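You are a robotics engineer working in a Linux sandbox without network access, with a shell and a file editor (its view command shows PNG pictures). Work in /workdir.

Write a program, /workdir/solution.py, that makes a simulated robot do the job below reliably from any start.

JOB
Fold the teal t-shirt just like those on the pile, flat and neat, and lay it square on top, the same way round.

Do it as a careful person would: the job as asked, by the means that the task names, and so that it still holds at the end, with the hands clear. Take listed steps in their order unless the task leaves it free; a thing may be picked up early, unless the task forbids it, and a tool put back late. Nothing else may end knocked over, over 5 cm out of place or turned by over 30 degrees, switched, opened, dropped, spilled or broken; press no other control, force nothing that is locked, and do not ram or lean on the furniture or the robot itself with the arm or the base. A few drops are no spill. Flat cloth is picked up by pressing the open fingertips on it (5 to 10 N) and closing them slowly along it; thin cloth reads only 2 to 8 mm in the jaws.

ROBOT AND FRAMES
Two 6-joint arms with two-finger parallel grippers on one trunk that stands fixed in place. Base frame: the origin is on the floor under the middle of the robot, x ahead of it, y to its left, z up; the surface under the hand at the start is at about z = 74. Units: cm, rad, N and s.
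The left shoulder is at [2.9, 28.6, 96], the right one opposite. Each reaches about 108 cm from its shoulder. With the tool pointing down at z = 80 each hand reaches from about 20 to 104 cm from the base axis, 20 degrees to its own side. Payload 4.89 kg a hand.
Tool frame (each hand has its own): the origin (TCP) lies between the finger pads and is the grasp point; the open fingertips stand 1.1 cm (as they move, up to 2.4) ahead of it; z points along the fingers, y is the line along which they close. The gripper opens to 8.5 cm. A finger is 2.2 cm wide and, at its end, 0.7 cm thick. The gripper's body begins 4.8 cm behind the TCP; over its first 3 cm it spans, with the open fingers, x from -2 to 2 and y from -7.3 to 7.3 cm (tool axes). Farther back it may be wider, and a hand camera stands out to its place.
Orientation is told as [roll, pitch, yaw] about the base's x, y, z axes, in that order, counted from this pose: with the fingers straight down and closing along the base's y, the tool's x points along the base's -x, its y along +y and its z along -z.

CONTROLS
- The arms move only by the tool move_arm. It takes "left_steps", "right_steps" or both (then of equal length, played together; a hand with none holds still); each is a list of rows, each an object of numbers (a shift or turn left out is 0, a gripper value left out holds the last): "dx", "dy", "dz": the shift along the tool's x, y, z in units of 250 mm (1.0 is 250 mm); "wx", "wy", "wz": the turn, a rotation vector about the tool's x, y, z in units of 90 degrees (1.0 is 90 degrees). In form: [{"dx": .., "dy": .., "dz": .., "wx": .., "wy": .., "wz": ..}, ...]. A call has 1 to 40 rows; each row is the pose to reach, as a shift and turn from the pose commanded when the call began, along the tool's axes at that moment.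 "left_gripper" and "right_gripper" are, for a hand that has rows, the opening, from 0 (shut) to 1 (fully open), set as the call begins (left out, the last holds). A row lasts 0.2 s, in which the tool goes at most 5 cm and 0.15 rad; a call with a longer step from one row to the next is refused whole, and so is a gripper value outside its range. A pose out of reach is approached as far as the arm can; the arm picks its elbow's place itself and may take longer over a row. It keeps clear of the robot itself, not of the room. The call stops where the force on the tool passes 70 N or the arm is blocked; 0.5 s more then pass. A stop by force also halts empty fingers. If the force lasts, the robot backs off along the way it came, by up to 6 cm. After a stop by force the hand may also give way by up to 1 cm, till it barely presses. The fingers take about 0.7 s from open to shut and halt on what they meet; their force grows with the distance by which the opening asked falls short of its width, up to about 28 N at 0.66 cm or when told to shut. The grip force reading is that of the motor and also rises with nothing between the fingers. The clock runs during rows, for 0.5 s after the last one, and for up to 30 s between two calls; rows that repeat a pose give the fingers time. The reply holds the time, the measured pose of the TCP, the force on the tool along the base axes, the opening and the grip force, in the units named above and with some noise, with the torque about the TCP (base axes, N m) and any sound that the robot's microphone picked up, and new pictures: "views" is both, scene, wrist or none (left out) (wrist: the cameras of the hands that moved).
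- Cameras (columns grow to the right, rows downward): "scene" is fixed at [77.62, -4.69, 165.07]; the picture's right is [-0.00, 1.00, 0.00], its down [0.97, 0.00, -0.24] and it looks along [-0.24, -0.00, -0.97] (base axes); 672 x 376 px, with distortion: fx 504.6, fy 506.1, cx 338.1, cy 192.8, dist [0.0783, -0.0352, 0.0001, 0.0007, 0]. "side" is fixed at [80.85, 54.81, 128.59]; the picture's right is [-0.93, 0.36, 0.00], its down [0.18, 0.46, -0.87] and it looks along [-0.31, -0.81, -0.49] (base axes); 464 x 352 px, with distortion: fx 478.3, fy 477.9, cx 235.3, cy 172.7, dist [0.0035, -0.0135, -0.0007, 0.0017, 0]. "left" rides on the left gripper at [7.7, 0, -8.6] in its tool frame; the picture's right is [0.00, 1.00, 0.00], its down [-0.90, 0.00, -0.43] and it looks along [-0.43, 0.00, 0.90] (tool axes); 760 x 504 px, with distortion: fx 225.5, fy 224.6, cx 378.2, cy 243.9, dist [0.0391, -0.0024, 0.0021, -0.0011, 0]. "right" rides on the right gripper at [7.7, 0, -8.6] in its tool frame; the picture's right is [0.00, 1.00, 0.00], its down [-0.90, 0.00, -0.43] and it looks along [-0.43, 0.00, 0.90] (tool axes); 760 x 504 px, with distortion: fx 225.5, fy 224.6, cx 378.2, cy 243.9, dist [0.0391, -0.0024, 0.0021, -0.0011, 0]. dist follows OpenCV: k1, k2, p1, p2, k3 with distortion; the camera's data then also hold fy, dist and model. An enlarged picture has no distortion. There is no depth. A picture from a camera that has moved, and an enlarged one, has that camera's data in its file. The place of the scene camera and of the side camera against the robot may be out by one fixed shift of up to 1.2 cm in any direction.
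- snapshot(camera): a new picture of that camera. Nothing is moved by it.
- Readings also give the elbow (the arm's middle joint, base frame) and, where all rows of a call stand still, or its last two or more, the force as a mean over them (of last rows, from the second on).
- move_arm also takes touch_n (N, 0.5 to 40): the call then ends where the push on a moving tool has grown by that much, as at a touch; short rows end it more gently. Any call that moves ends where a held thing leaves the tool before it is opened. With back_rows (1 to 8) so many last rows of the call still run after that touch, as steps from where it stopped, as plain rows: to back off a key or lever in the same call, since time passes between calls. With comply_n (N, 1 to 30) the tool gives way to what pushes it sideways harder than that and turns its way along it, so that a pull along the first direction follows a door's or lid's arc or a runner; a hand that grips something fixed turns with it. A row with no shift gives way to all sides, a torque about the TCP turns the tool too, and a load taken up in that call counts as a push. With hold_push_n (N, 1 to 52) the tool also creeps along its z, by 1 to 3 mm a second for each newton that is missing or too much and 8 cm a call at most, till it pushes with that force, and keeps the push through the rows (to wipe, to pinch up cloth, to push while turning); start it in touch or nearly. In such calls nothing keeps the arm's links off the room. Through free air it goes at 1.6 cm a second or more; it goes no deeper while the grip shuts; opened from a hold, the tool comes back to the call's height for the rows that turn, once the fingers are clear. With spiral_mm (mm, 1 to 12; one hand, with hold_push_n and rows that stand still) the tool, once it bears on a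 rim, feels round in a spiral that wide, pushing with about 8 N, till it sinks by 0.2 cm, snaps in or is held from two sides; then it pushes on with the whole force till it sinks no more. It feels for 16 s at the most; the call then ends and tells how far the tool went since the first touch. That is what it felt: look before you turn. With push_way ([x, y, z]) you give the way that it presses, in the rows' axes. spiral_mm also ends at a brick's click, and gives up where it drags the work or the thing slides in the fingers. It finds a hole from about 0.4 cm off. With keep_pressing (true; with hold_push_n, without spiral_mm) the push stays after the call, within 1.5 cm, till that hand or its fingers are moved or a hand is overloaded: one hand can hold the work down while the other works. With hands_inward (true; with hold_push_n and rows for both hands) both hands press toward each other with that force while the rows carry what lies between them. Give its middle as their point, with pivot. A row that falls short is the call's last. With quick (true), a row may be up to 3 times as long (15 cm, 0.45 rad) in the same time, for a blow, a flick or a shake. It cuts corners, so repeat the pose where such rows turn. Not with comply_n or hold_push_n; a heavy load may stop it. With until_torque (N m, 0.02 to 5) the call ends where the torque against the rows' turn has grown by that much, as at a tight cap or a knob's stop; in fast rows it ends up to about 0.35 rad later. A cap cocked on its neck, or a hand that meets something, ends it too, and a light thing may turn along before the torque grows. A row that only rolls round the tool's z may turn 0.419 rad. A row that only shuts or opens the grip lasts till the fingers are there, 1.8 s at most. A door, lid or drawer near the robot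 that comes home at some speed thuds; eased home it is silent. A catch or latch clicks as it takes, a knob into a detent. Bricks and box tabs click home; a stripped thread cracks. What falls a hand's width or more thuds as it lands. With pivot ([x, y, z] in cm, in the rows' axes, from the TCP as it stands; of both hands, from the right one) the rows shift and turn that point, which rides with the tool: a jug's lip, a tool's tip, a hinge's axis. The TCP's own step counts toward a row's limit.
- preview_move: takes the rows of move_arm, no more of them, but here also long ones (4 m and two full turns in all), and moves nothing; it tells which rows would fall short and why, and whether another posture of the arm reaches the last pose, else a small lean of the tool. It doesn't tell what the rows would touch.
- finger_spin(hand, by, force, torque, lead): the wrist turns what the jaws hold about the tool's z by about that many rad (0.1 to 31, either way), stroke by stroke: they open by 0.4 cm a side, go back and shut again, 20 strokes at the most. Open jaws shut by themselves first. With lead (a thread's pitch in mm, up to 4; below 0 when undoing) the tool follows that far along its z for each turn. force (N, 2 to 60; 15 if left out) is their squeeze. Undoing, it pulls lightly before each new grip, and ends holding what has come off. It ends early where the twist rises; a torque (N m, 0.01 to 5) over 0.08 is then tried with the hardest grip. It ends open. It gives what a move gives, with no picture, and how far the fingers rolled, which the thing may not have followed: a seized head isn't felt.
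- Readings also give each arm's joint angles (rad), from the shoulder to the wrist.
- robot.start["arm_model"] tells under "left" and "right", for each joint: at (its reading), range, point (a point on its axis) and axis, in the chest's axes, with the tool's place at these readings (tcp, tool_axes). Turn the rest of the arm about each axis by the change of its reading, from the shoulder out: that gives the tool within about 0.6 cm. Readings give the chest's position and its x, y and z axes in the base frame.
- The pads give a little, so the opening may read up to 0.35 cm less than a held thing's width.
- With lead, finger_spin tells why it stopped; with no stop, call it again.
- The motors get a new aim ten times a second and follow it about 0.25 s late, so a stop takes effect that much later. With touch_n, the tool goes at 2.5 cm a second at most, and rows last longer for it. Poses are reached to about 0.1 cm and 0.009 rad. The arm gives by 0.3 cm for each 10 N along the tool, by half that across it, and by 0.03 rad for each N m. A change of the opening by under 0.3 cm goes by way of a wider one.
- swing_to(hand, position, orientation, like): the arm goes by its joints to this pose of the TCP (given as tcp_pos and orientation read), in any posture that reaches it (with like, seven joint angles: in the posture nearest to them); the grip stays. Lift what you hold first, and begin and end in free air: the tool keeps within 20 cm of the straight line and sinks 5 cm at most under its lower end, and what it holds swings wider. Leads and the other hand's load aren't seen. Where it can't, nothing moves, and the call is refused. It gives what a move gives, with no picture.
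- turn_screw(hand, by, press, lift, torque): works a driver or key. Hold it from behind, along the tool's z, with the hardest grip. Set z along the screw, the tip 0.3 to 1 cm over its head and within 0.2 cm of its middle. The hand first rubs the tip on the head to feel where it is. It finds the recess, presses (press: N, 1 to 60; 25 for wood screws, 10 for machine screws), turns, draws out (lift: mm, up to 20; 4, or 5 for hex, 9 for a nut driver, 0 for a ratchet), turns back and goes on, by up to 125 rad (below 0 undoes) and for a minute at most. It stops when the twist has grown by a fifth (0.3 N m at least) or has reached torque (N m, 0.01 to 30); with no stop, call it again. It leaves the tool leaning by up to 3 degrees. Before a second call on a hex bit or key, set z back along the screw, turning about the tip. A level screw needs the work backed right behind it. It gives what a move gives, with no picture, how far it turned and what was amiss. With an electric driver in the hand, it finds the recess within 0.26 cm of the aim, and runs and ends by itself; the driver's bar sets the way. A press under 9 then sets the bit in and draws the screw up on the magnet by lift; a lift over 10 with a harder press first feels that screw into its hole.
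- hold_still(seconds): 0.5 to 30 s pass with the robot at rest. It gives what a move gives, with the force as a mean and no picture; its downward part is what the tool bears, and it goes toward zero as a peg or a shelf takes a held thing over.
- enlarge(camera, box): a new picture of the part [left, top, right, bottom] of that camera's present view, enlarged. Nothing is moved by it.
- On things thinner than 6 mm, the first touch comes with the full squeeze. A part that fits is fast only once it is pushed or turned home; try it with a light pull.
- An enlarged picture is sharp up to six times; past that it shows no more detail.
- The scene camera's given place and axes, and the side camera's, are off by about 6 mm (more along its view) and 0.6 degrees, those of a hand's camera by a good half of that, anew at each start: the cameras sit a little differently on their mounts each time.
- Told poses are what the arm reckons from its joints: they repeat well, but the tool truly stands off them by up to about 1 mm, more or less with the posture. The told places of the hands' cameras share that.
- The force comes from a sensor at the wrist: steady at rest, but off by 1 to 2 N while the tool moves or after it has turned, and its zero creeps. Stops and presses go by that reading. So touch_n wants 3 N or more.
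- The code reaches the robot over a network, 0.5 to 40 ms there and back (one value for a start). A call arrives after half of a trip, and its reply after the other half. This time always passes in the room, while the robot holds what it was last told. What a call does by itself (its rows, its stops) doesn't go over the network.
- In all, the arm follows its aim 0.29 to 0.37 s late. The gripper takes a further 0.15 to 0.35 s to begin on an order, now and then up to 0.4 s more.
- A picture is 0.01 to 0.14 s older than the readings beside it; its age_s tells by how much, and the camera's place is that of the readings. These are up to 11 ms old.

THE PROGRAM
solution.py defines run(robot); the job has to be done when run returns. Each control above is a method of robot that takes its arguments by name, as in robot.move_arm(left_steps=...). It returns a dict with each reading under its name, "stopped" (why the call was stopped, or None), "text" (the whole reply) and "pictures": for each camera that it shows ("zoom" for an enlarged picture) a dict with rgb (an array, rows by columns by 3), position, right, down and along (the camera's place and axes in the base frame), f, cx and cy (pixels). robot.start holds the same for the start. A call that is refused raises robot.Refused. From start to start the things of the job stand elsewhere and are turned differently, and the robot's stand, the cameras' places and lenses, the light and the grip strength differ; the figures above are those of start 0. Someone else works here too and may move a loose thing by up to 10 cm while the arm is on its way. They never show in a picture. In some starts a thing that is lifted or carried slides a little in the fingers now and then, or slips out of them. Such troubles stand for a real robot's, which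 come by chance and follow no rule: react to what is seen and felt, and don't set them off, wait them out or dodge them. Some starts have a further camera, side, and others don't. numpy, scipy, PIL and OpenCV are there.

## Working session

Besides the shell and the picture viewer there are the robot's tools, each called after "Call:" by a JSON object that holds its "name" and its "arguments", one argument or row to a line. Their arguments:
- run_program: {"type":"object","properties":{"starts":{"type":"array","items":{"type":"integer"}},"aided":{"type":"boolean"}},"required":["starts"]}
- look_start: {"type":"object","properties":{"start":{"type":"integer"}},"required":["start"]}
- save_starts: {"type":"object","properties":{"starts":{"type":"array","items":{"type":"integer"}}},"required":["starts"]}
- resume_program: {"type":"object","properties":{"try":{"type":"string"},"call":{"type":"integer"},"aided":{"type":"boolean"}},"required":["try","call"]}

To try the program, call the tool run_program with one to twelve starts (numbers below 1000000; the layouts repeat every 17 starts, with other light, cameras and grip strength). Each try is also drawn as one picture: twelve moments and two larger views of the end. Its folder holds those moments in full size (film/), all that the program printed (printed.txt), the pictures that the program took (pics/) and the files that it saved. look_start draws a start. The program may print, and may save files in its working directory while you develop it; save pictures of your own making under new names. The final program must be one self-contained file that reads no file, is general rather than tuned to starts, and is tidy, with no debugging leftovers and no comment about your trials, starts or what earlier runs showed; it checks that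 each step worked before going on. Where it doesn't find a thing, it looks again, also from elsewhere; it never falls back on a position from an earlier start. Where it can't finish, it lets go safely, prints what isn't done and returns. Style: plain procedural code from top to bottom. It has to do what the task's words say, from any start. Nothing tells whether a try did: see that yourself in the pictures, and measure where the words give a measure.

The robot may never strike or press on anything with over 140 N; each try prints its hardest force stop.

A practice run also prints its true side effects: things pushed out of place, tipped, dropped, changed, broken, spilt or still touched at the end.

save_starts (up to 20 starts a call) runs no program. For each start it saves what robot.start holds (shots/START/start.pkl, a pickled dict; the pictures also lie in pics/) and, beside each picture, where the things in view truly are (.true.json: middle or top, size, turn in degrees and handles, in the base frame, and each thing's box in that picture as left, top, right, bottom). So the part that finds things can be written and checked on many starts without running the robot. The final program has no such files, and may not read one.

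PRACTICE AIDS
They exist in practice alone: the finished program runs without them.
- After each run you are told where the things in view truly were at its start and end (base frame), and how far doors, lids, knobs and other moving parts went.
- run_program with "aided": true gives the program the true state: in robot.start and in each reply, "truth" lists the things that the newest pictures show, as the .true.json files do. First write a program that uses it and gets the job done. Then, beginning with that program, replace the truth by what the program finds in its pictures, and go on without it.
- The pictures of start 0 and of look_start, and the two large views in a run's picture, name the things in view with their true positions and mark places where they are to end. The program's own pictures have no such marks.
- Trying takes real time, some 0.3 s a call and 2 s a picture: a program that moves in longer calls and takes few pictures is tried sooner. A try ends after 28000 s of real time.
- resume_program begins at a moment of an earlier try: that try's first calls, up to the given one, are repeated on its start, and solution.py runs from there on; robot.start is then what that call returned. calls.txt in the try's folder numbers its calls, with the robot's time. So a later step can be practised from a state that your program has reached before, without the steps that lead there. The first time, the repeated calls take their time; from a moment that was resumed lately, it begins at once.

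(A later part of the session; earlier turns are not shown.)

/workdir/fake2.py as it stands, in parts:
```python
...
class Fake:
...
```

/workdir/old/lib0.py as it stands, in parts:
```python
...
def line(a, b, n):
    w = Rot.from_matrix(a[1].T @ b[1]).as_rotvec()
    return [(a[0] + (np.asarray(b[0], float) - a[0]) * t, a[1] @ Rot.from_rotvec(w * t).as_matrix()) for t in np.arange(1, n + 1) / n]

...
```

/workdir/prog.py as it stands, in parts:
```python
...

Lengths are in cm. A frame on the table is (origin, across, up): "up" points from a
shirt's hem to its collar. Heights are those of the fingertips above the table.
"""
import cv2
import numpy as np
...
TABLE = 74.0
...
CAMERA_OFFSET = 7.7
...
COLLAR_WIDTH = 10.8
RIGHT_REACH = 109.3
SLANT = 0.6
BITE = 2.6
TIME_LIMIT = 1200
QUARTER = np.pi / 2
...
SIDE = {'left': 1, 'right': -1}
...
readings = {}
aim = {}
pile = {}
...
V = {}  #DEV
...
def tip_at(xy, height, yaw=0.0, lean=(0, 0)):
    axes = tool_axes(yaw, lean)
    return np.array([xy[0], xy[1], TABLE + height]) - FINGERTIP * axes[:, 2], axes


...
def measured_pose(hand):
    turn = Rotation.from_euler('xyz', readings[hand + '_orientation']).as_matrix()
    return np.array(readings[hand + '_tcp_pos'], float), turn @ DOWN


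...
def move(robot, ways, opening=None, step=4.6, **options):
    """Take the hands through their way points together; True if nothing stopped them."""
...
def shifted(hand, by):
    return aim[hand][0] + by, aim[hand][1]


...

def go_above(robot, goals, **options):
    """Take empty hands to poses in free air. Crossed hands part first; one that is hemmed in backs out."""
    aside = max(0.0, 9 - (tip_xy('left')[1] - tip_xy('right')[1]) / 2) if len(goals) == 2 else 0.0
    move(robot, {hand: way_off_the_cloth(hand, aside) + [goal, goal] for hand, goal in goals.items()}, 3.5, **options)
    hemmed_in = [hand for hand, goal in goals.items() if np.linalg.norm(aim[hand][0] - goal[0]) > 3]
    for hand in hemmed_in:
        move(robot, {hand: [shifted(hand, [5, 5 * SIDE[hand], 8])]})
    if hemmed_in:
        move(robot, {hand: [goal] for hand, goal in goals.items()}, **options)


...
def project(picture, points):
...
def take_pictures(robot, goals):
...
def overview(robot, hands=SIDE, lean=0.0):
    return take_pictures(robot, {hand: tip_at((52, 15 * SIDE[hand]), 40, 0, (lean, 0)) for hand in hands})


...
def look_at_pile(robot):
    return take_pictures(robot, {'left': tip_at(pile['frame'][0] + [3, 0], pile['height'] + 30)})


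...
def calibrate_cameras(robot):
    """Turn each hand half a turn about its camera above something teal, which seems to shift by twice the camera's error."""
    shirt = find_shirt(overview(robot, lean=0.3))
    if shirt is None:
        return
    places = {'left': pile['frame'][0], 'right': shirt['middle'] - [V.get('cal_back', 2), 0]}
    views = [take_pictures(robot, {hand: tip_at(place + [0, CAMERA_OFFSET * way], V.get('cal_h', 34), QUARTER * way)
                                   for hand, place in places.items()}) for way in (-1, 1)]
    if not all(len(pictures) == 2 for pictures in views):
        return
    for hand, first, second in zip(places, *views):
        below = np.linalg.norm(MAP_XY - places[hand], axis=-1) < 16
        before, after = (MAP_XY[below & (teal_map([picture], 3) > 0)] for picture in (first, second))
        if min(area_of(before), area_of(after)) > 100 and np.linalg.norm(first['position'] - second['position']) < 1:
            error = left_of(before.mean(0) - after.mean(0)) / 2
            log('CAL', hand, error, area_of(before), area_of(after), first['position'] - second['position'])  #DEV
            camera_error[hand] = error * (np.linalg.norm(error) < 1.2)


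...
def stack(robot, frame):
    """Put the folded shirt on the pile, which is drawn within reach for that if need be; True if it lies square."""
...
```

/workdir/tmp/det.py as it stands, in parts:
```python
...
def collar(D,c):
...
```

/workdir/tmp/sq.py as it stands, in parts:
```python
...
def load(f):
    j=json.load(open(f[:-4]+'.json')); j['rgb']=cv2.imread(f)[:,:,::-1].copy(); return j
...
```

View /workdir/tmp/a.png

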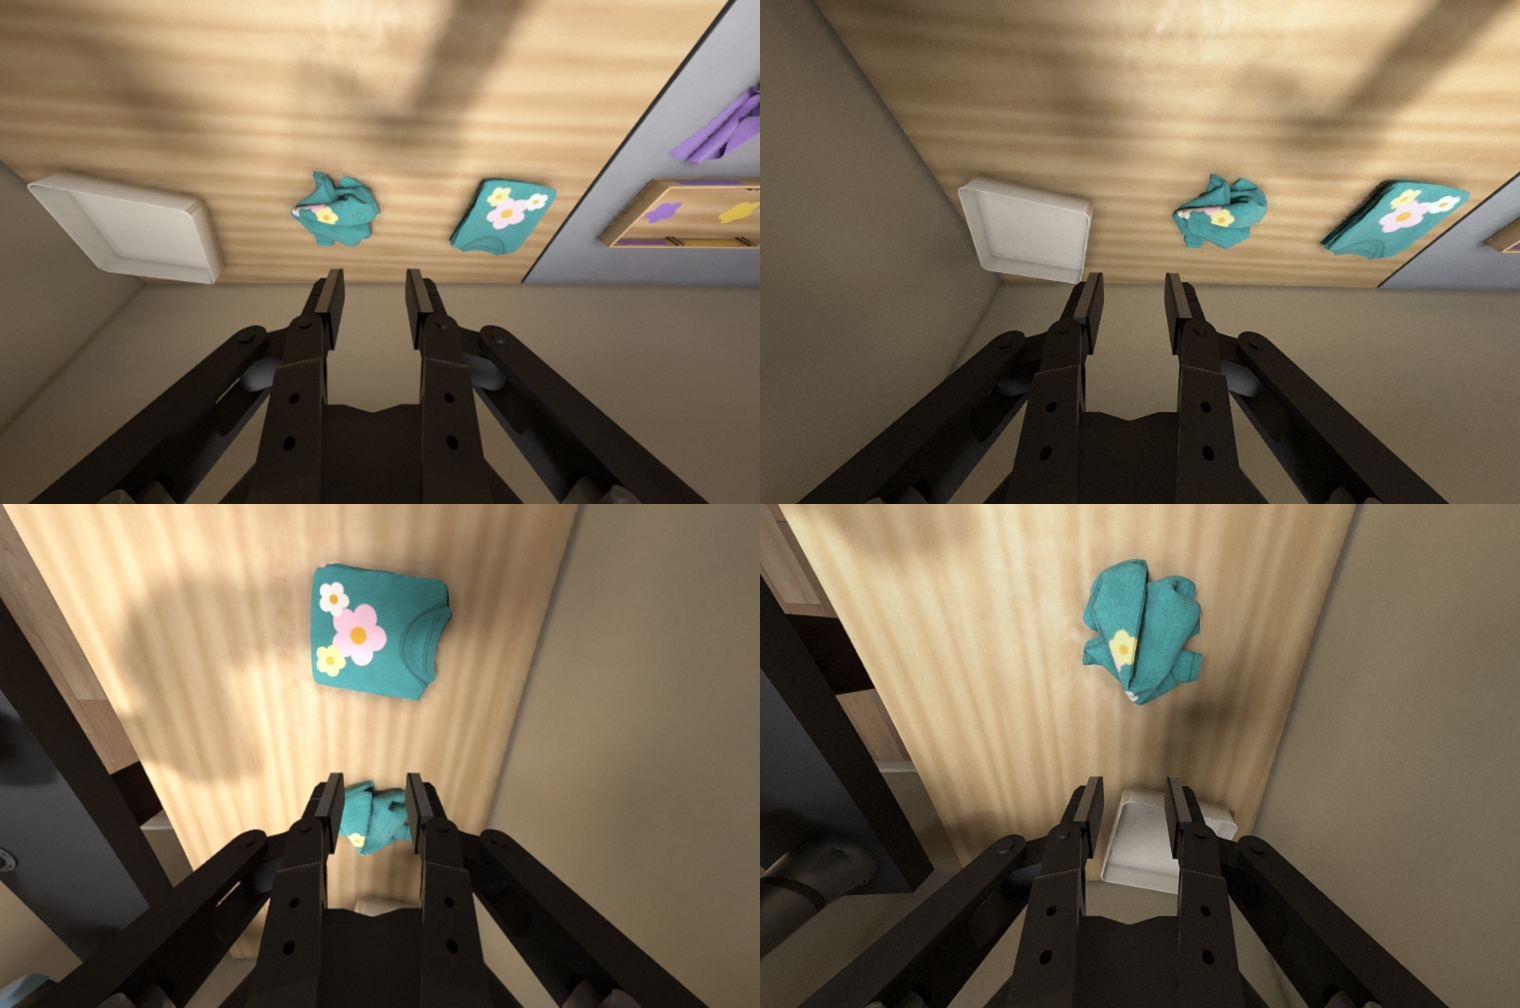

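```bash
cd /workdir && cp prog.py old/prog_029.py && cat prog.py > solution.py && cat >> solution.py <<'EOF'


def run(robot):
    readings.update(robot.start)
    for hand in SIDE:
        aim[hand] = measured_pose(hand)
    overview(robot)
    take_pictures(robot, {'left': tip_at((52, 25), 40, QUARTER, (0.7, 0)), 'right': tip_at((52, -25), 40, QUARTER, (0.7, 0))})
    take_pictures(robot, {'left': tip_at((58, 25), 48, QUARTER, (1.6, 0)), 'right': tip_at((58, -25), 48, QUARTER, (1.6, 0))})
EOF
```

```text
(no output)
```

Call:
{"name": "run_program", "arguments": {
  "starts": [123,120,126,127,128,135,119,122,124,129,133,134],
  "aided": true
}}

```text
start 123: the program ran to its end; ended at 8 s after 3 calls; force stops 0; side effects: none; picture: runs/030_start123/film.png
truly, at the start (base frame, cm): teal t-shirt middle [74.3, 5.8, 76.2], its own corners (two of the hem, then the upper outer ends) [[79.4, 6.5, 74.5], [77.6, 5.6, 74.2], [70.5, 11.5, 74.1], [82.7, -2.0, 74.1]], the middle of its top edge [69.5, 1.4, 74.2], 23% lying open; folded teal t-shirt middle [76.2, 45.7, 77.1], turned -98.0 degrees; folded teal t-shirt middle [77.2, 45.3, 75.0], turned -100.0 degrees
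truly, at the end (base frame, cm): teal t-shirt middle [74.3, 5.8, 76.2], its own corners (two of the hem, then the upper outer ends) [[79.4, 6.5, 74.5], [77.6, 5.6, 74.2], [70.5, 11.5, 74.1], [82.7, -2.0, 74.1]], the middle of its top edge [69.5, 1.4, 74.2], 23% lying open

start 120: the program ran to its end; ended at 7 s after 3 calls; force stops 0; side effects: none; picture: runs/030_start120/film.png
truly, at the start (base frame, cm): teal t-shirt middle [69.3, 5.8, 76.2], its own corners (two of the hem, then the upper outer ends) [[74.4, 6.5, 74.5], [72.6, 5.6, 74.2], [65.5, 11.5, 74.1], [77.7, -2.0, 74.1]], the middle of its top edge [64.5, 1.4, 74.2], 23% lying open
truly, at the end (base frame, cm): teal t-shirt middle [69.3, 5.8, 76.2], its own corners (two of the hem, then the upper outer ends) [[74.4, 6.5, 74.5], [72.6, 5.6, 74.2], [65.5, 11.5, 74.1], [77.7, -2.0, 74.1]], the middle of its top edge [64.5, 1.4, 74.2], 23% lying open

start 126: the program ran to its end; ended at 8 s after 3 calls; force stops 0; side effects: none; picture: runs/030_start126/film.png
truly, at the start (base frame, cm): teal t-shirt middle [74.3, 5.8, 76.2], its own corners (two of the hem, then the upper outer ends) [[79.4, 6.5, 74.5], [77.6, 5.6, 74.2], [70.5, 11.5, 74.1], [82.7, -2.0, 74.1]], the middle of its top edge [69.5, 1.4, 74.2], 23% lying open; folded teal t-shirt middle [66.6, 40.9, 77.1], turned -114.0 degrees; folded teal t-shirt middle [67.5, 41.3, 75.0], turned -117.0 degrees
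truly, at the end (base frame, cm): teal t-shirt middle [74.3, 5.8, 76.2], its own corners (two of the hem, then the upper outer ends) [[79.4, 6.5, 74.5], [77.6, 5.6, 74.2], [70.5, 11.5, 74.1], [82.7, -2.0, 74.1]], the middle of its top edge [69.5, 1.4, 74.2], 23% lying open

start 127: the program ran to its end; ended at 8 s after 3 calls; force stops 0; side effects: none; picture: runs/030_start127/film.png
truly, at the start (base frame, cm): teal t-shirt middle [69.3, 5.8, 76.2], its own corners (two of the hem, then the upper outer ends) [[74.4, 6.5, 74.5], [72.6, 5.6, 74.2], [65.5, 11.5, 74.1], [77.7, -2.0, 74.1]], the middle of its top edge [64.5, 1.4, 74.2], 23% lying open; folded teal t-shirt middle [71.3, 43.9, 77.1], turned -70.0 degrees; folded teal t-shirt middle [72.1, 44.8, 75.0], turned -72.0 degrees
truly, at the end (base frame, cm): teal t-shirt middle [69.3, 5.8, 76.2], its own corners (two of the hem, then the upper outer ends) [[74.4, 6.5, 74.5], [72.6, 5.6, 74.2], [65.5, 11.5, 74.1], [77.7, -2.0, 74.1]], the middle of its top edge [64.5, 1.4, 74.2], 23% lying open

start 128: the program ran to its end; ended at 8 s after 3 calls; force stops 0; side effects: none; picture: runs/030_start128/film.png
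truly, at the start (base frame, cm): teal t-shirt middle [69.3, 5.8, 76.2], its own corners (two of the hem, then the upper outer ends) [[74.4, 6.5, 74.5], [72.6, 5.6, 74.2], [65.5, 11.5, 74.1], [77.7, -2.0, 74.1]], the middle of its top edge [64.5, 1.4, 74.2], 23% lying open; folded teal t-shirt middle [77.8, 37.1, 77.1], turned -110.0 degrees; shirt basket middle [72.6, -37.9, 77.0], turned -70.0 degrees; folded teal t-shirt middle [78.7, 37.4, 75.0], turned -113.0 degrees
truly, at the end (base frame, cm): teal t-shirt middle [69.3, 5.8, 76.2], its own corners (two of the hem, then the upper outer ends) [[74.4, 6.5, 74.5], [72.6, 5.6, 74.2], [65.5, 11.5, 74.1], [77.7, -2.0, 74.1]], the middle of its top edge [64.5, 1.4, 74.2], 23% lying open

start 135: the program ran to its end; ended at 8 s after 3 calls; force stops 0; side effects: none; picture: runs/030_start135/film.png
truly, at the start (base frame, cm): teal t-shirt middle [69.3, 5.8, 76.2], its own corners (two of the hem, then the upper outer ends) [[74.4, 6.5, 74.5], [72.6, 5.6, 74.2], [65.5, 11.5, 74.1], [77.7, -2.0, 74.1]], the middle of its top edge [64.5, 1.4, 74.2], 23% lying open; folded teal t-shirt middle [71.9, 44.5, 77.1], turned -67.0 degrees; folded teal t-shirt middle [72.6, 45.2, 75.0], turned -69.0 degrees
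truly, at the end (base frame, cm): teal t-shirt middle [69.3, 5.8, 76.2], its own corners (two of the hem, then the upper outer ends) [[74.4, 6.5, 74.5], [72.6, 5.6, 74.2], [65.5, 11.5, 74.1], [77.7, -2.0, 74.1]], the middle of its top edge [64.5, 1.4, 74.2], 23% lying open

start 119: the program ran to its end; ended at 8 s after 3 calls; force stops 0; side effects: none; picture: runs/030_start119/film.png
truly, at the start (base frame, cm): teal t-shirt middle [74.3, -4.2, 76.2], its own corners (two of the hem, then the upper outer ends) [[79.4, -3.5, 74.5], [77.6, -4.4, 74.2], [70.5, 1.5, 74.1], [82.7, -12.0, 74.1]], the middle of its top edge [69.5, -8.6, 74.2], 23% lying open; shirt basket middle [75.5, -49.2, 77.0], turned -93.0 degrees; folded teal t-shirt middle [74.4, 35.5, 77.1], turned -89.0 degrees; folded teal t-shirt middle [75.4, 35.8, 75.0], turned -92.0 degrees
truly, at the end (base frame, cm): teal t-shirt middle [74.3, -4.2, 76.2], its own corners (two of the hem, then the upper outer ends) [[79.4, -3.5, 74.5], [77.6, -4.4, 74.2], [70.5, 1.5, 74.1], [82.7, -12.0, 74.1]], the middle of its top edge [69.5, -8.6, 74.2], 23% lying open

start 122: the program ran to its end; ended at 8 s after 3 calls; force stops 0; side effects: none; picture: runs/030_start122/film.png
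truly, at the start (base frame, cm): teal t-shirt middle [69.3, -4.2, 76.2], its own corners (two of the hem, then the upper outer ends) [[74.4, -3.5, 74.5], [72.6, -4.4, 74.2], [65.5, 1.5, 74.1], [77.7, -12.0, 74.1]], the middle of its top edge [64.5, -8.6, 74.2], 23% lying open; shirt basket middle [77.4, -48.1, 77.0], turned -110.0 degrees; folded teal t-shirt middle [72.1, 29.9, 77.1], turned -121.0 degrees; folded teal t-shirt middle [73.0, 30.1, 75.0], turned -124.0 degrees
truly, at the end (base frame, cm): teal t-shirt middle [69.3, -4.2, 76.2], its own corners (two of the hem, then the upper outer ends) [[74.4, -3.5, 74.5], [72.6, -4.4, 74.2], [65.5, 1.5, 74.1], [77.7, -12.0, 74.1]], the middle of its top edge [64.5, -8.6, 74.2], 23% lying open

start 124: the program ran to its end; ended at 8 s after 3 calls; force stops 0; side effects: none; picture: runs/030_start124/film.png
truly, at the start (base frame, cm): teal t-shirt middle [69.3, 5.8, 76.2], its own corners (two of the hem, then the upper outer ends) [[74.4, 6.5, 74.5], [72.6, 5.6, 74.2], [65.5, 11.5, 74.1], [77.7, -2.0, 74.1]], the middle of its top edge [64.5, 1.4, 74.2], 23% lying open; folded teal t-shirt middle [68.2, 44.6, 77.1], turned -87.0 degrees; folded teal t-shirt middle [69.3, 45.2, 75.0], turned -89.0 degrees; shirt basket middle [69.6, -44.5, 77.0], turned -92.0 degrees
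truly, at the end (base frame, cm): teal t-shirt middle [69.3, 5.8, 76.2], its own corners (two of the hem, then the upper outer ends) [[74.4, 6.5, 74.5], [72.6, 5.6, 74.2], [65.5, 11.5, 74.1], [77.7, -2.0, 74.1]], the middle of its top edge [64.5, 1.4, 74.2], 23% lying open

start 129: the program ran to its end; ended at 8 s after 3 calls; force stops 0; side effects: none; picture: runs/030_start129/film.png
truly, at the start (base frame, cm): teal t-shirt middle [69.3, 5.8, 76.2], its own corners (two of the hem, then the upper outer ends) [[74.4, 6.5, 74.5], [72.6, 5.6, 74.2], [65.5, 11.5, 74.1], [77.7, -2.0, 74.1]], the middle of its top edge [64.5, 1.4, 74.2], 23% lying open; shirt basket middle [71.9, -41.5, 77.0], turned -106.0 degrees; folded teal t-shirt middle [62.8, 37.4, 77.1], turned -61.0 degrees; folded teal t-shirt middle [63.4, 37.8, 75.0], turned -64.0 degrees
truly, at the end (base frame, cm): teal t-shirt middle [69.3, 5.8, 76.2], its own corners (two of the hem, then the upper outer ends) [[74.4, 6.5, 74.5], [72.6, 5.6, 74.2], [65.5, 11.5, 74.1], [77.7, -2.0, 74.1]], the middle of its top edge [64.5, 1.4, 74.2], 23% lying open

start 133: the program ran to its end; ended at 8 s after 3 calls; force stops 0; side effects: none; picture: runs/030_start133/film.png
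truly, at the start (base frame, cm): teal t-shirt middle [69.3, 5.8, 76.2], its own corners (two of the hem, then the upper outer ends) [[74.4, 6.5, 74.5], [72.6, 5.6, 74.2], [65.5, 11.5, 74.1], [77.7, -2.0, 74.1]], the middle of its top edge [64.5, 1.4, 74.2], 23% lying open; folded teal t-shirt middle [57.2, 50.2, 77.1], turned -90.0 degrees; folded teal t-shirt middle [58.2, 50.5, 75.0], turned -93.0 degrees
truly, at the end (base frame, cm): teal t-shirt middle [69.3, 5.8, 76.2], its own corners (two of the hem, then the upper outer ends) [[74.4, 6.5, 74.5], [72.6, 5.6, 74.2], [65.5, 11.5, 74.1], [77.7, -2.0, 74.1]], the middle of its top edge [64.5, 1.4, 74.2], 23% lying open

start 134: the program ran to its end; ended at 8 s after 3 calls; force stops 0; side effects: none; picture: runs/030_start134/film.png
truly, at the start (base frame, cm): teal t-shirt middle [69.3, 5.8, 76.2], its own corners (two of the hem, then the upper outer ends) [[74.4, 6.5, 74.5], [72.6, 5.6, 74.2], [65.5, 11.5, 74.1], [77.7, -2.0, 74.1]], the middle of its top edge [64.5, 1.4, 74.2], 23% lying open; folded teal t-shirt middle [57.3, 48.7, 77.1], turned -100.0 degrees; folded teal t-shirt middle [58.3, 48.5, 75.0], turned -103.0 degrees; shirt basket middle [70.7, -39.8, 77.0], turned -75.0 degrees
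truly, at the end (base frame, cm): teal t-shirt middle [69.3, 5.8, 76.2], its own corners (two of the hem, then the upper outer ends) [[74.4, 6.5, 74.5], [72.6, 5.6, 74.2], [65.5, 11.5, 74.1], [77.7, -2.0, 74.1]], the middle of its top edge [64.5, 1.4, 74.2], 23% lying open
```

```bash
cd /workdir && ls runs/030_start123/pics; python3 - <<'EOF'
from PIL import Image, ImageDraw
import glob
S=[123,120,126,127,128,135,119,122,124,129,133,134]
s=Image.new('RGB',(6*300,2*452))
for k,n in enumerate(S):
    f=sorted(glob.glob(f'runs/030_start{n}/pics/*_left.png'))[-1]
    i=Image.open(f).convert('RGB').rotate(-90,expand=True).resize((300,452))
    ImageDraw.Draw(i).text((5,5),str(n),fill=(255,0,0))
    s.paste(i,(300*(k%6),452*(k//6)))
s.save('tmp/a.png')
EOF
```

```text
000_left.json
000_left.png
000_right.json
000_right.png
000_scene.json
000_scene.png
000_side.json
000_side.png
001_left.json
001_left.png
001_right.json
001_right.png
002_left.json
002_left.png
002_right.json
002_right.png
004_left.json
004_left.png
004_right.json
004_right.png
```

View /workdir/tmp/a.png

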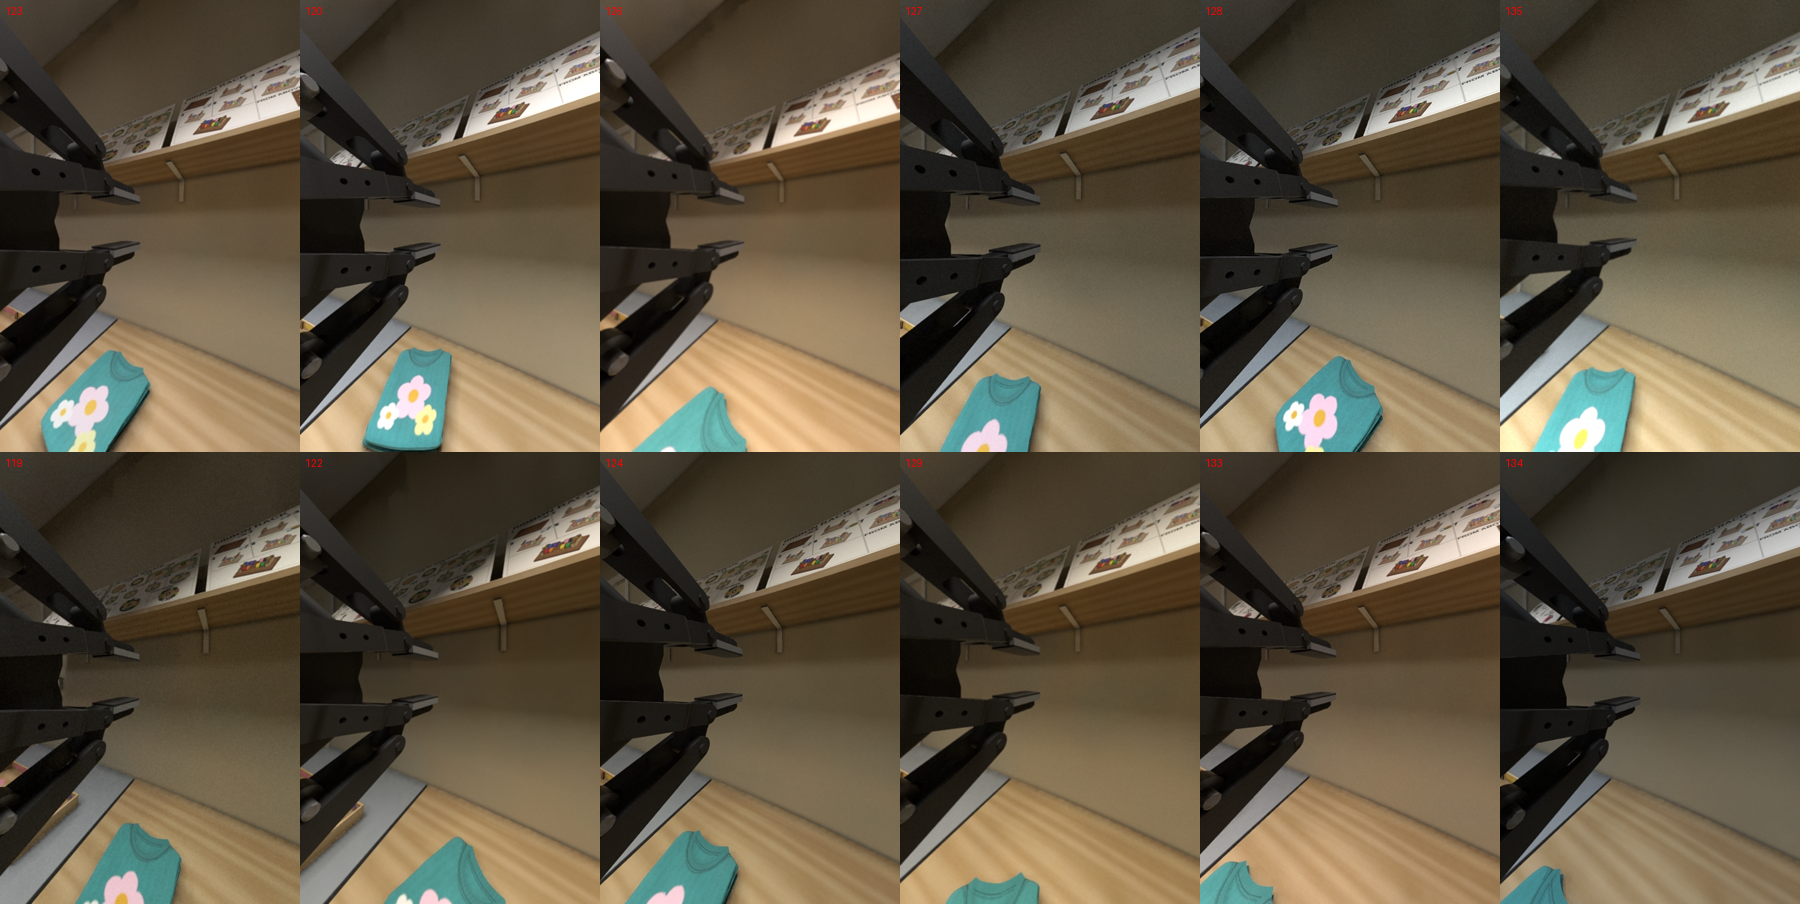

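```bash
cd /workdir && python3 - <<'EOF'
import json,numpy as np,cv2
from PIL import Image, ImageDraw
import prog
# rectify to a forward-looking pinhole (looking along +x) for easy line reading
out=[]
for n,h in ((123,'left'),(123,'right'),(119,'left'),(122,'left')):
    p=json.load(open(f'runs/030_start{n}/pics/004_{h}.json')); im=np.array(Image.open(f'runs/030_start{n}/pics/004_{h}.png').convert('RGB'))
    c=np.array(p['position']); print(n,h,c)
    v,u=np.mgrid[0:900,0:450]
    pts=c+np.dstack([np.ones_like(u,float),-(u-225)/400,-(v-300)/400])*50
    col,row=prog.project(p,pts)
    r=cv2.remap(im,col,row,cv2.INTER_CUBIC); r=(255*(r/255.)**0.7).astype(np.uint8)
    for y in range(0,900,50): cv2.line(r,(440,y),(450,y),(255,0,0)); cv2.putText(r,str(y),(410,y+4),0,0.35,(255,0,0))
    out.append(r)
Image.fromarray(np.hstack(out)).save('tmp/a.png')
EOF
```

```text
123 left [ 46.98  17.5  121.63]
123 right [ 47.12 -32.74 121.88]
119 left [ 46.88  17.21 121.63]
122 left [ 46.96  17.51 121.72]
```

View /workdir/tmp/a.png

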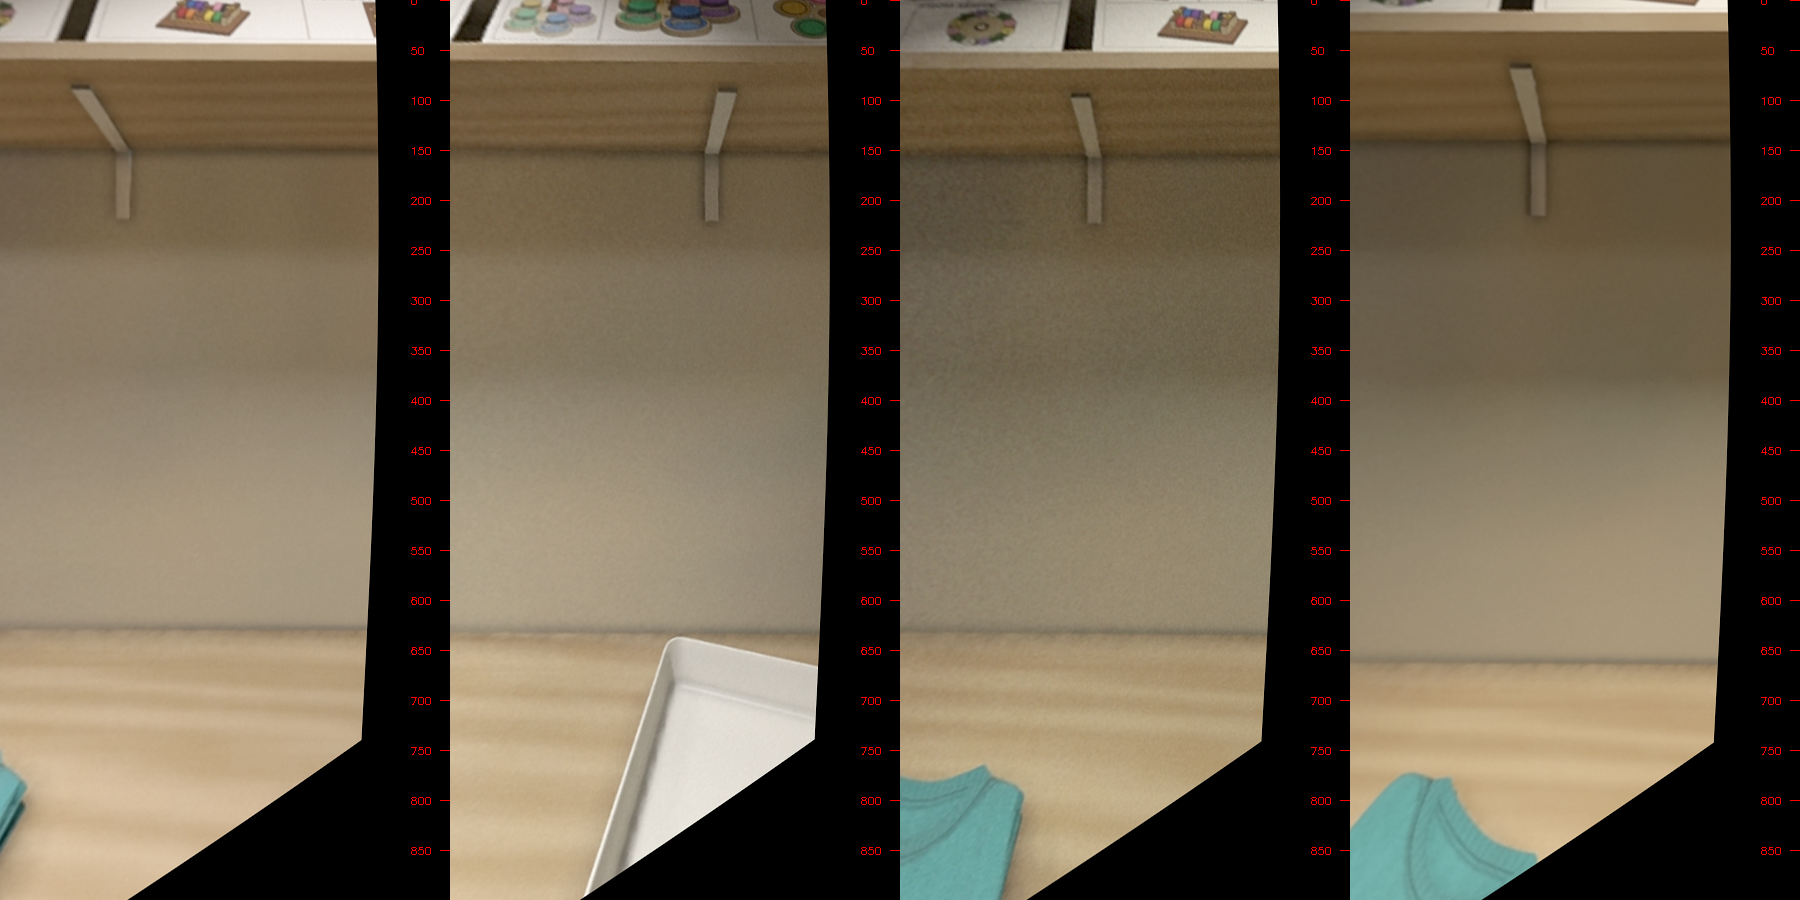

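```bash
cd /workdir && cat > fake3.py <<'EOF'
"""Dry run that also tells the least gap of the arm to the wall shelf and the wall."""
import sys, os, inspect, numpy as np, kin, fake2, importlib, json
FAR={0,4,7}
def heap_x(n):
    import glob
    for f in glob.glob(f'/workdir/shots/{n}/**/*.true.json',recursive=True):
        j=json.load(open(f)); j=j if isinstance(j,list) else j.get('things',[])
        for t in j:
            if t['name']=='teal t-shirt': return t['centre'][0]
    return 69.3
plain=kin.ik
worst={}
def ik(h,p,R,q0=None):
    q,e=plain(h,p,R,q0)
    tcp,Rt,pts=kin.fk(h,q)
    w3=tcp-24.6*Rt[:,2]
    segs=[(tcp-10*Rt[:,2],tcp-27.6*Rt[:,2],4.2),(w3,pts[4]+0.25*(pts[4]-w3),4.2),(pts[4],pts[3]+0.15*(pts[3]-pts[4]),4.2),(pts[2],pts[3],4.5)]
    P=np.vstack([np.linspace(a,b,8) for a,b,r in segs]); r=np.repeat([s[2] for s in segs],8)
    gap=(np.hypot(np.maximum(0,X+8.9-P[:,0]),np.maximum(0,143-P[:,2]))-r).min()
    wall=min((X+30.4-P[:,0]-r).min(), X+30.4-max((tcp-6*Rt[:,2]+s*7.3*Rt[:,1])[0] for s in(1,-1))-2, X+30.4-(tcp+7.7*Rt[:,0]-8.6*Rt[:,2])[0]-3)
    names=[f.function for f in inspect.stack(0) if f.filename.endswith('solution.py') and f.function not in('move','go_above','take_pictures','carry','run')]
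    for kind,g in (('shelf',gap),('wall',wall)):
        k=(kind,h,'<'.join(names[:2]))
        if g<worst.get(k,(4.5,))[0]: worst[k]=(round(float(g),1),tcp.round(1).tolist())
    return q,e
kin.ik=ik
import solution
os.chdir('/workdir/tmp')
for n in map(int,sys.argv[1].split(',')):
    X=heap_x(n); worst.clear()
    fake2.stages0=getattr(fake2,'stages0',fake2.stages)
    f=fake2.Fake(n,{3:-5,12:-5}.get(n,0))
    dy={0:-4.2,3:-4.2,12:-4.2,6:0.8,13:0.8}.get(n,5.8)+4.2
    f.polys[0]=[(x+X-74.3,y+dy) for x,y in f.polys[0]]
    importlib.reload(solution); solution.run(f); print('L',n,X,f.n,'calls')
    for k,v in worst.items(): print('   ',k,v)
EOF
cat prog.py dev.py > solution.py; cat tmp/variants.json; (python3 fake3.py 1 > tmp/f1.txt 2>&1 & python3 fake3.py 9 > tmp/f9.txt 2>&1 & python3 fake3.py 4 > tmp/f4.txt 2>&1 & wait); cat tmp/f1.txt tmp/f9.txt tmp/f4.txt
```

```text
{"all": {"attempts": 1, "limit": 250}}call 84 stage 10 right short by 7.4 [88. 25. 91.] [ 0.35  1.49  0.03  1.73  0.56 -1.41]
call 85 stage 10 right short by 3.5 [ 45. -36. 104.] [-0.19 -0.27  2.05  1.79  1.57 -0.19]
Not done: the shirt does not lie neatly folded on the pile.
L 1 69.3 90 calls
    ('shelf', 'left', 'look_at_pile<measure_pile') (0.4, [83.5, 44.6, 110.8])
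    ('shelf', 'left', 'overview<calibrate_cameras') (-0.2, [79.1, 40.2, 111.4])
    ('shelf', 'left', 'calibrate_cameras<do_job') (0.3, [78.3, 35.3, 110.9])
    ('shelf', 'left', 'overview<spread') (0.3, [78.4, 49.4, 110.9])
    ('shelf', 'left', 'slide_pile<stack') (4.3, [85.7, 45.8, 106.9])
    ('wall', 'left', 'slide_pile<stack') (0.3, [95.0, 50.4, 75.5])
    ('shelf', 'left', 'overview<measure_packet') (-0.6, [77.2, 38.7, 111.9])
    ('shelf', 'left', 'look_at_pile<lies_square') (0.4, [83.1, 44.5, 110.8])
    ('shelf', 'left', 'side_view<after') (1.1, [78.9, 43.5, 110.1])
Not done: the shirt does not lie neatly folded on the pile.
L 9 69.3 79 calls
    ('shelf', 'left', 'look_at_pile<measure_pile') (0.4, [81.5, 37.5, 110.8])
    ('shelf', 'left', 'overview<calibrate_cameras') (0.5, [76.6, 33.0, 111.5])
    ('shelf', 'left', 'calibrate_cameras<do_job') (0.8, [78.5, 45.2, 110.4])
    ('shelf', 'left', 'overview<spread') (0.7, [76.3, 42.7, 110.9])
    ('shelf', 'left', 'overview<measure_packet') (-0.2, [78.2, 35.0, 111.4])
    ('shelf', 'left', 'look_at_pile<lies_square') (0.4, [80.9, 37.1, 110.8])
    ('shelf', 'left', 'side_view<after') (1.4, [76.5, 37.0, 110.0])
call 8 stage 0 right short by 1.8 [ 72.  12. 110.] [ 0.53  1.08  0.03  1.15  1.57 -1.05]
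Not done: the shirt does not lie neatly folded on the pile.
L 4 74.3 90 calls
    ('shelf', 'left', 'look_at_pile<measure_pile') (1.4, [79.9, 46.1, 110.8])
    ('shelf', 'left', 'calibrate_cameras<do_job') (3.9, [76.9, 53.8, 110.4])
    ('shelf', 'left', 'slide_pile<stack') (4.5, [81.9, 45.7, 106.9])
    ('shelf', 'left', 'overview<measure_packet') (3.3, [76.8, 42.6, 111.4])
    ('shelf', 'left', 'look_at_pile<lies_square') (1.8, [79.3, 45.7, 110.8])
```

```bash
cd /workdir && python3 - <<'EOF'
s=open('prog.py').read()
def rep(a,b):
    global s
    assert s.count(a)==1,a
    s=s.replace(a,b)
rep("""RIGHT_REACH = 109.3
""","""RIGHT_REACH = 109.3
UNDER_SHELF = 30.0
""")
rep("""        move(robot, {hand: [shifted(hand, [5, 5 * SIDE[hand], 8])]})
""","""        x, _, z = aim[hand][0]
        move(robot, {hand: [shifted(hand, [np.clip(55 - x, -5, 5), 5 * SIDE[hand], np.clip(TABLE + UNDER_SHELF - z, 0, 8)])]})
""")
rep("""tip_at(pile['frame'][0] + [3, 0], pile['height'] + 30)""","""tip_at(pile['frame'][0] + [3, 0], UNDER_SHELF)""")
rep("""    places = {'left': pile['frame'][0], 'right': shirt['middle'] - [V.get('cal_back', 2), 0]}
    views = [take_pictures(robot, {hand: tip_at(place + [0, CAMERA_OFFSET * way], V.get('cal_h', 34), QUARTER * way)
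""","""    things = {'left': pile['frame'][0], 'right': shirt['middle']}
    places = dict(things, right=np.minimum(things['right'], [64, 8]))
    views = [take_pictures(robot, {hand: tip_at(place + [0, CAMERA_OFFSET * way], UNDER_SHELF, QUARTER * way)
""")
rep("""MAP_XY - places[hand], axis=-1) < 16""","""MAP_XY - things[hand], axis=-1) < 16""")
rep("""Lengths are in cm. A frame on the table is (origin, across, up): "up" points from a
shirt's hem to its collar. Heights are those of the fingertips above the table.
""","""Lengths are in cm. A frame on the table is (origin, across, up): "up" points from a
shirt's hem to its collar. Heights are those of the fingertips above the table; over its
far side they stay low enough for the wrists to pass under the shelf on the wall.
""")
open('prog.py','w').write(s)
EOF
cat prog.py dev.py > solution.py; for n in 1 9 4 7 3 10 0 14; do python3 fake3.py $n > tmp/f$n.txt 2>&1 & done; wait; for n in 1 9 4 7 3 10 0 14; do cat tmp/f$n.txt; done; grep -E "CAL|PILE" tmp/log.txt; nproc
```

```text
call 84 stage 10 right short by 7.5 [88. 25. 91.] [ 0.35  1.49  0.03  1.73  0.56 -1.41]
call 85 stage 10 right short by 3.5 [ 45. -36. 104.] [-0.19 -0.27  2.05  1.79  1.57 -0.19]
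Not done: the shirt does not lie neatly folded on the pile.
L 1 69.3 90 calls
    ('shelf', 'left', 'overview<calibrate_cameras') (3.8, [79.1, 40.2, 107.4])
    ('shelf', 'left', 'calibrate_cameras<do_job') (4.0, [75.9, 33.5, 108.0])
    ('shelf', 'left', 'overview<spread') (3.5, [76.0, 46.3, 108.1])
    ('wall', 'left', 'slide_pile<stack') (0.2, [95.0, 50.5, 75.5])
    ('shelf', 'left', 'overview<measure_packet') (2.9, [77.2, 38.7, 108.4])
Not done: the shirt does not lie neatly folded on the pile.
L 9 69.3 79 calls
    ('shelf', 'left', 'overview<calibrate_cameras') (4.0, [77.0, 33.3, 107.5])
    ('shelf', 'left', 'calibrate_cameras<do_job') (4.4, [76.3, 28.6, 107.2])
    ('shelf', 'left', 'overview<spread') (4.2, [74.1, 40.2, 108.1])
    ('shelf', 'left', 'overview<measure_packet') (3.3, [75.0, 32.5, 108.6])
Not done: the shirt does not lie neatly folded on the pile.
L 4 74.3 90 calls
Not done: the shirt does not lie neatly folded on the pile.
L 7 74.3 79 calls
Not done: the shirt does not lie neatly folded on the pile.
L 3 69.3 79 calls
call 74 stage 10 left short by 0.6 [46. 40. 90.] [-0.7  -0.21  2.59  2.45  0.95  1.34]
Not done: the shirt does not lie neatly folded on the pile.
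L 10 69.3 79 calls
Not done: the shirt does not lie neatly folded on the pile.
L 0 74.3 79 calls
Not done: the shirt does not lie neatly folded on the pile.
L 14 69.3 79 calls
PILE [80.79, 44.86] -68.06 19.81 24.05 4.43 [-0.09, -5.4]
CAL left [0.54, 0.3] 347.44 348.19 [0.0, 0.0, 0.0]
CAL right [-0.17, -0.57] 270.94 269.81 [0.0, 0.0, 0.0]
PILE [80.17, 44.48] -68.05 19.78 24.06 4.43 [-0.03, -5.31]
PILE [80.5, 44.61] -68.01 19.84 24.4 4.43 [-0.03, -5.7]
PILE [80.14, 44.47] -67.99 19.81 23.96 4.43 [-0.03, -5.26]
PILE [67.36, 41.31] -113.97 19.81 24.08 4.43 [-0.36, -5.28]
CAL left [0.55, 0.31] 347.88 347.44 [0.0, 0.0, 0.0]
CAL right [-0.17, -0.57] 270.94 269.81 [0.0, 0.0, 0.0]
PILE [66.73, 40.9] -113.97 19.81 23.95 4.43 [-0.23, -5.25]
PILE [71.26, 28.76] -73.1 19.8 24.02 4.43 [-0.09, -5.38]
CAL left [0.55, 0.31] 347.94 348.12 [0.0, -0.0, 0.0]
CAL right [-0.17, -0.57] 270.94 269.81 [0.0, 0.0, 0.0]
PILE [70.6, 28.36] -73.06 19.77 23.94 4.43 [-0.03, -5.21]
PILE [75.08, 35.86] -89.03 19.88 24.03 4.43 [-0.18, -5.27]
CAL left [0.57, 0.29] 348.75 348.25 [0.0, 0.0, 0.0]
CAL right [-0.17, -0.57] 270.94 269.81 [0.0, 0.0, 0.0]
PILE [74.5, 35.5] -89.11 19.9 24.07 4.43 [-0.12, -5.24]
PILE [76.88, 46.11] -97.97 19.84 23.92 4.43 [-0.26, -5.23]
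PILE [80.79, 44.86] -68.06 19.81 24.05 4.43 [-0.09, -5.4]
PILE [78.51, 37.52] -109.77 19.79 23.95 4.43 [-0.32, -5.24]
CAL left [0.55, 0.3] 348.75 347.81 [0.0, 0.0, 0.0]
CAL right [-0.17, -0.57] 271.06 269.81 [0.0, 0.0, 0.0]
CAL left [0.54, 0.3] 347.44 348.19 [0.0, 0.0, 0.0]
CAL left [0.53, 0.29] 347.38 346.94 [0.0, 0.0, 0.0]
CAL right [-0.16, -0.56] 271.06 269.69 [0.0, 0.0, 0.0]
CAL right [-0.16, -0.56] 271.06 269.69 [0.0, -0.0, 0.0]
PILE [76.34, 45.7] -97.99 19.83 24.0 4.43 [-0.18, -5.25]
PILE [76.58, 45.7] -98.07 19.84 24.1 4.43 [-0.18, -5.55]
PILE [76.33, 45.73] -98.05 19.83 23.97 4.43 [-0.2, -5.27]
PILE [80.17, 44.48] -68.05 19.78 24.06 4.43 [-0.03, -5.31]
PILE [80.5, 44.61] -68.01 19.84 24.4 4.43 [-0.03, -5.7]
PILE [80.14, 44.47] -67.99 19.81 23.96 4.43 [-0.03, -5.26]
PILE [77.93, 37.11] -109.91 19.76 23.97 4.43 [-0.19, -5.26]
PILE [75.23, 35.89] -88.99 20.0 24.26 4.43 [-0.21, -5.43]
PILE [57.97, 50.62] -90.0 19.75 23.93 4.43 [-0.3, -5.33]
PILE [67.34, 41.31] -113.67 19.97 24.02 4.43 [-0.32, -5.25]
PILE [80.8, 44.86] -68.02 19.88 24.06 4.43 [-0.08, -5.41]
PILE [63.59, 37.73] -60.95 19.95 24.09 4.43 [-0.01, -5.36]
PILE [76.99, 46.11] -97.96 19.9 24.15 4.43 [-0.32, -5.35]
PILE [72.89, 30.33] -121.08 19.9 24.1 4.43 [-0.38, -5.27]
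PILE [78.57, 37.52] -110.07 19.9 24.11 4.43 [-0.35, -5.34]
CAL left [0.52, 0.29] 349.94 348.5 [0.0, 0.0, 0.0]
CAL right [-0.16, -0.55] 267.06 266.19 [0.0, 0.0, 0.0]
CAL left [0.54, 0.31] 348.62 349.94 [0.0, 0.0, 0.0]
CAL left [0.49, 0.36] 347.62 350.19 [0.0, 0.0, 0.0]
CAL right [-0.17, -0.59] 265.81 266.19 [0.0, 0.0, 0.0]
CAL right [-0.17, -0.59] 265.81 266.19 [0.0, 0.0, 0.0]
CAL left [0.54, 0.3] 349.94 349.75 [0.0, 0.0, 0.0]
CAL left [0.54, 0.29] 350.31 348.56 [0.0, 0.0, 0.0]
CAL right [-0.16, -0.55] 267.06 266.19 [0.0, 0.0, 0.0]
CAL right [-0.17, -0.59] 265.81 266.19 [0.0, -0.0, 0.0]
CAL left [0.53, 0.31] 350.06 349.19 [0.0, 0.0, 0.0]
CAL right [-0.16, -0.55] 267.06 266.19 [0.0, 0.0, 0.0]
CAL left [0.54, 0.32] 348.88 349.12 [0.0, 0.0, 0.0]
CAL right [-0.17, -0.59] 265.81 266.19 [0.0, 0.0, 0.0]
CAL left [0.55, 0.31] 350.0 349.38 [0.0, -0.0, 0.0]
CAL right [-0.17, -0.59] 265.81 266.19 [0.0, 0.0, 0.0]
PILE [80.2, 44.47] -67.99 19.85 24.16 4.43 [-0.03, -5.32]
PILE [80.5, 44.58] -68.03 19.95 24.37 4.43 [0.02, -5.74]
PILE [80.19, 44.46] -68.01 19.91 24.09 4.43 [-0.01, -5.3]
PILE [74.56, 35.5] -88.85 19.95 24.14 4.43 [-0.09, -5.27]
PILE [77.94, 37.14] -110.02 19.87 24.0 4.43 [-0.22, -5.25]
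PILE [66.76, 40.91] -113.97 19.86 24.06 4.43 [-0.27, -5.26]
PILE [76.33, 45.72] -98.11 19.93 24.03 4.43 [-0.24, -5.25]
PILE [57.49, 50.12] -90.0 19.75 23.98 4.43 [-0.13, -5.33]
PILE [72.3, 29.9] -121.0 19.89 24.14 4.43 [-0.29, -5.29]
PILE [76.56, 45.69] -98.09 19.94 24.06 4.43 [-0.18, -5.54]
PILE [62.97, 37.35] -60.93 19.88 24.15 4.43 [-0.02, -5.27]
PILE [76.36, 45.75] -98.13 19.93 24.07 4.43 [-0.24, -5.27]
2
```

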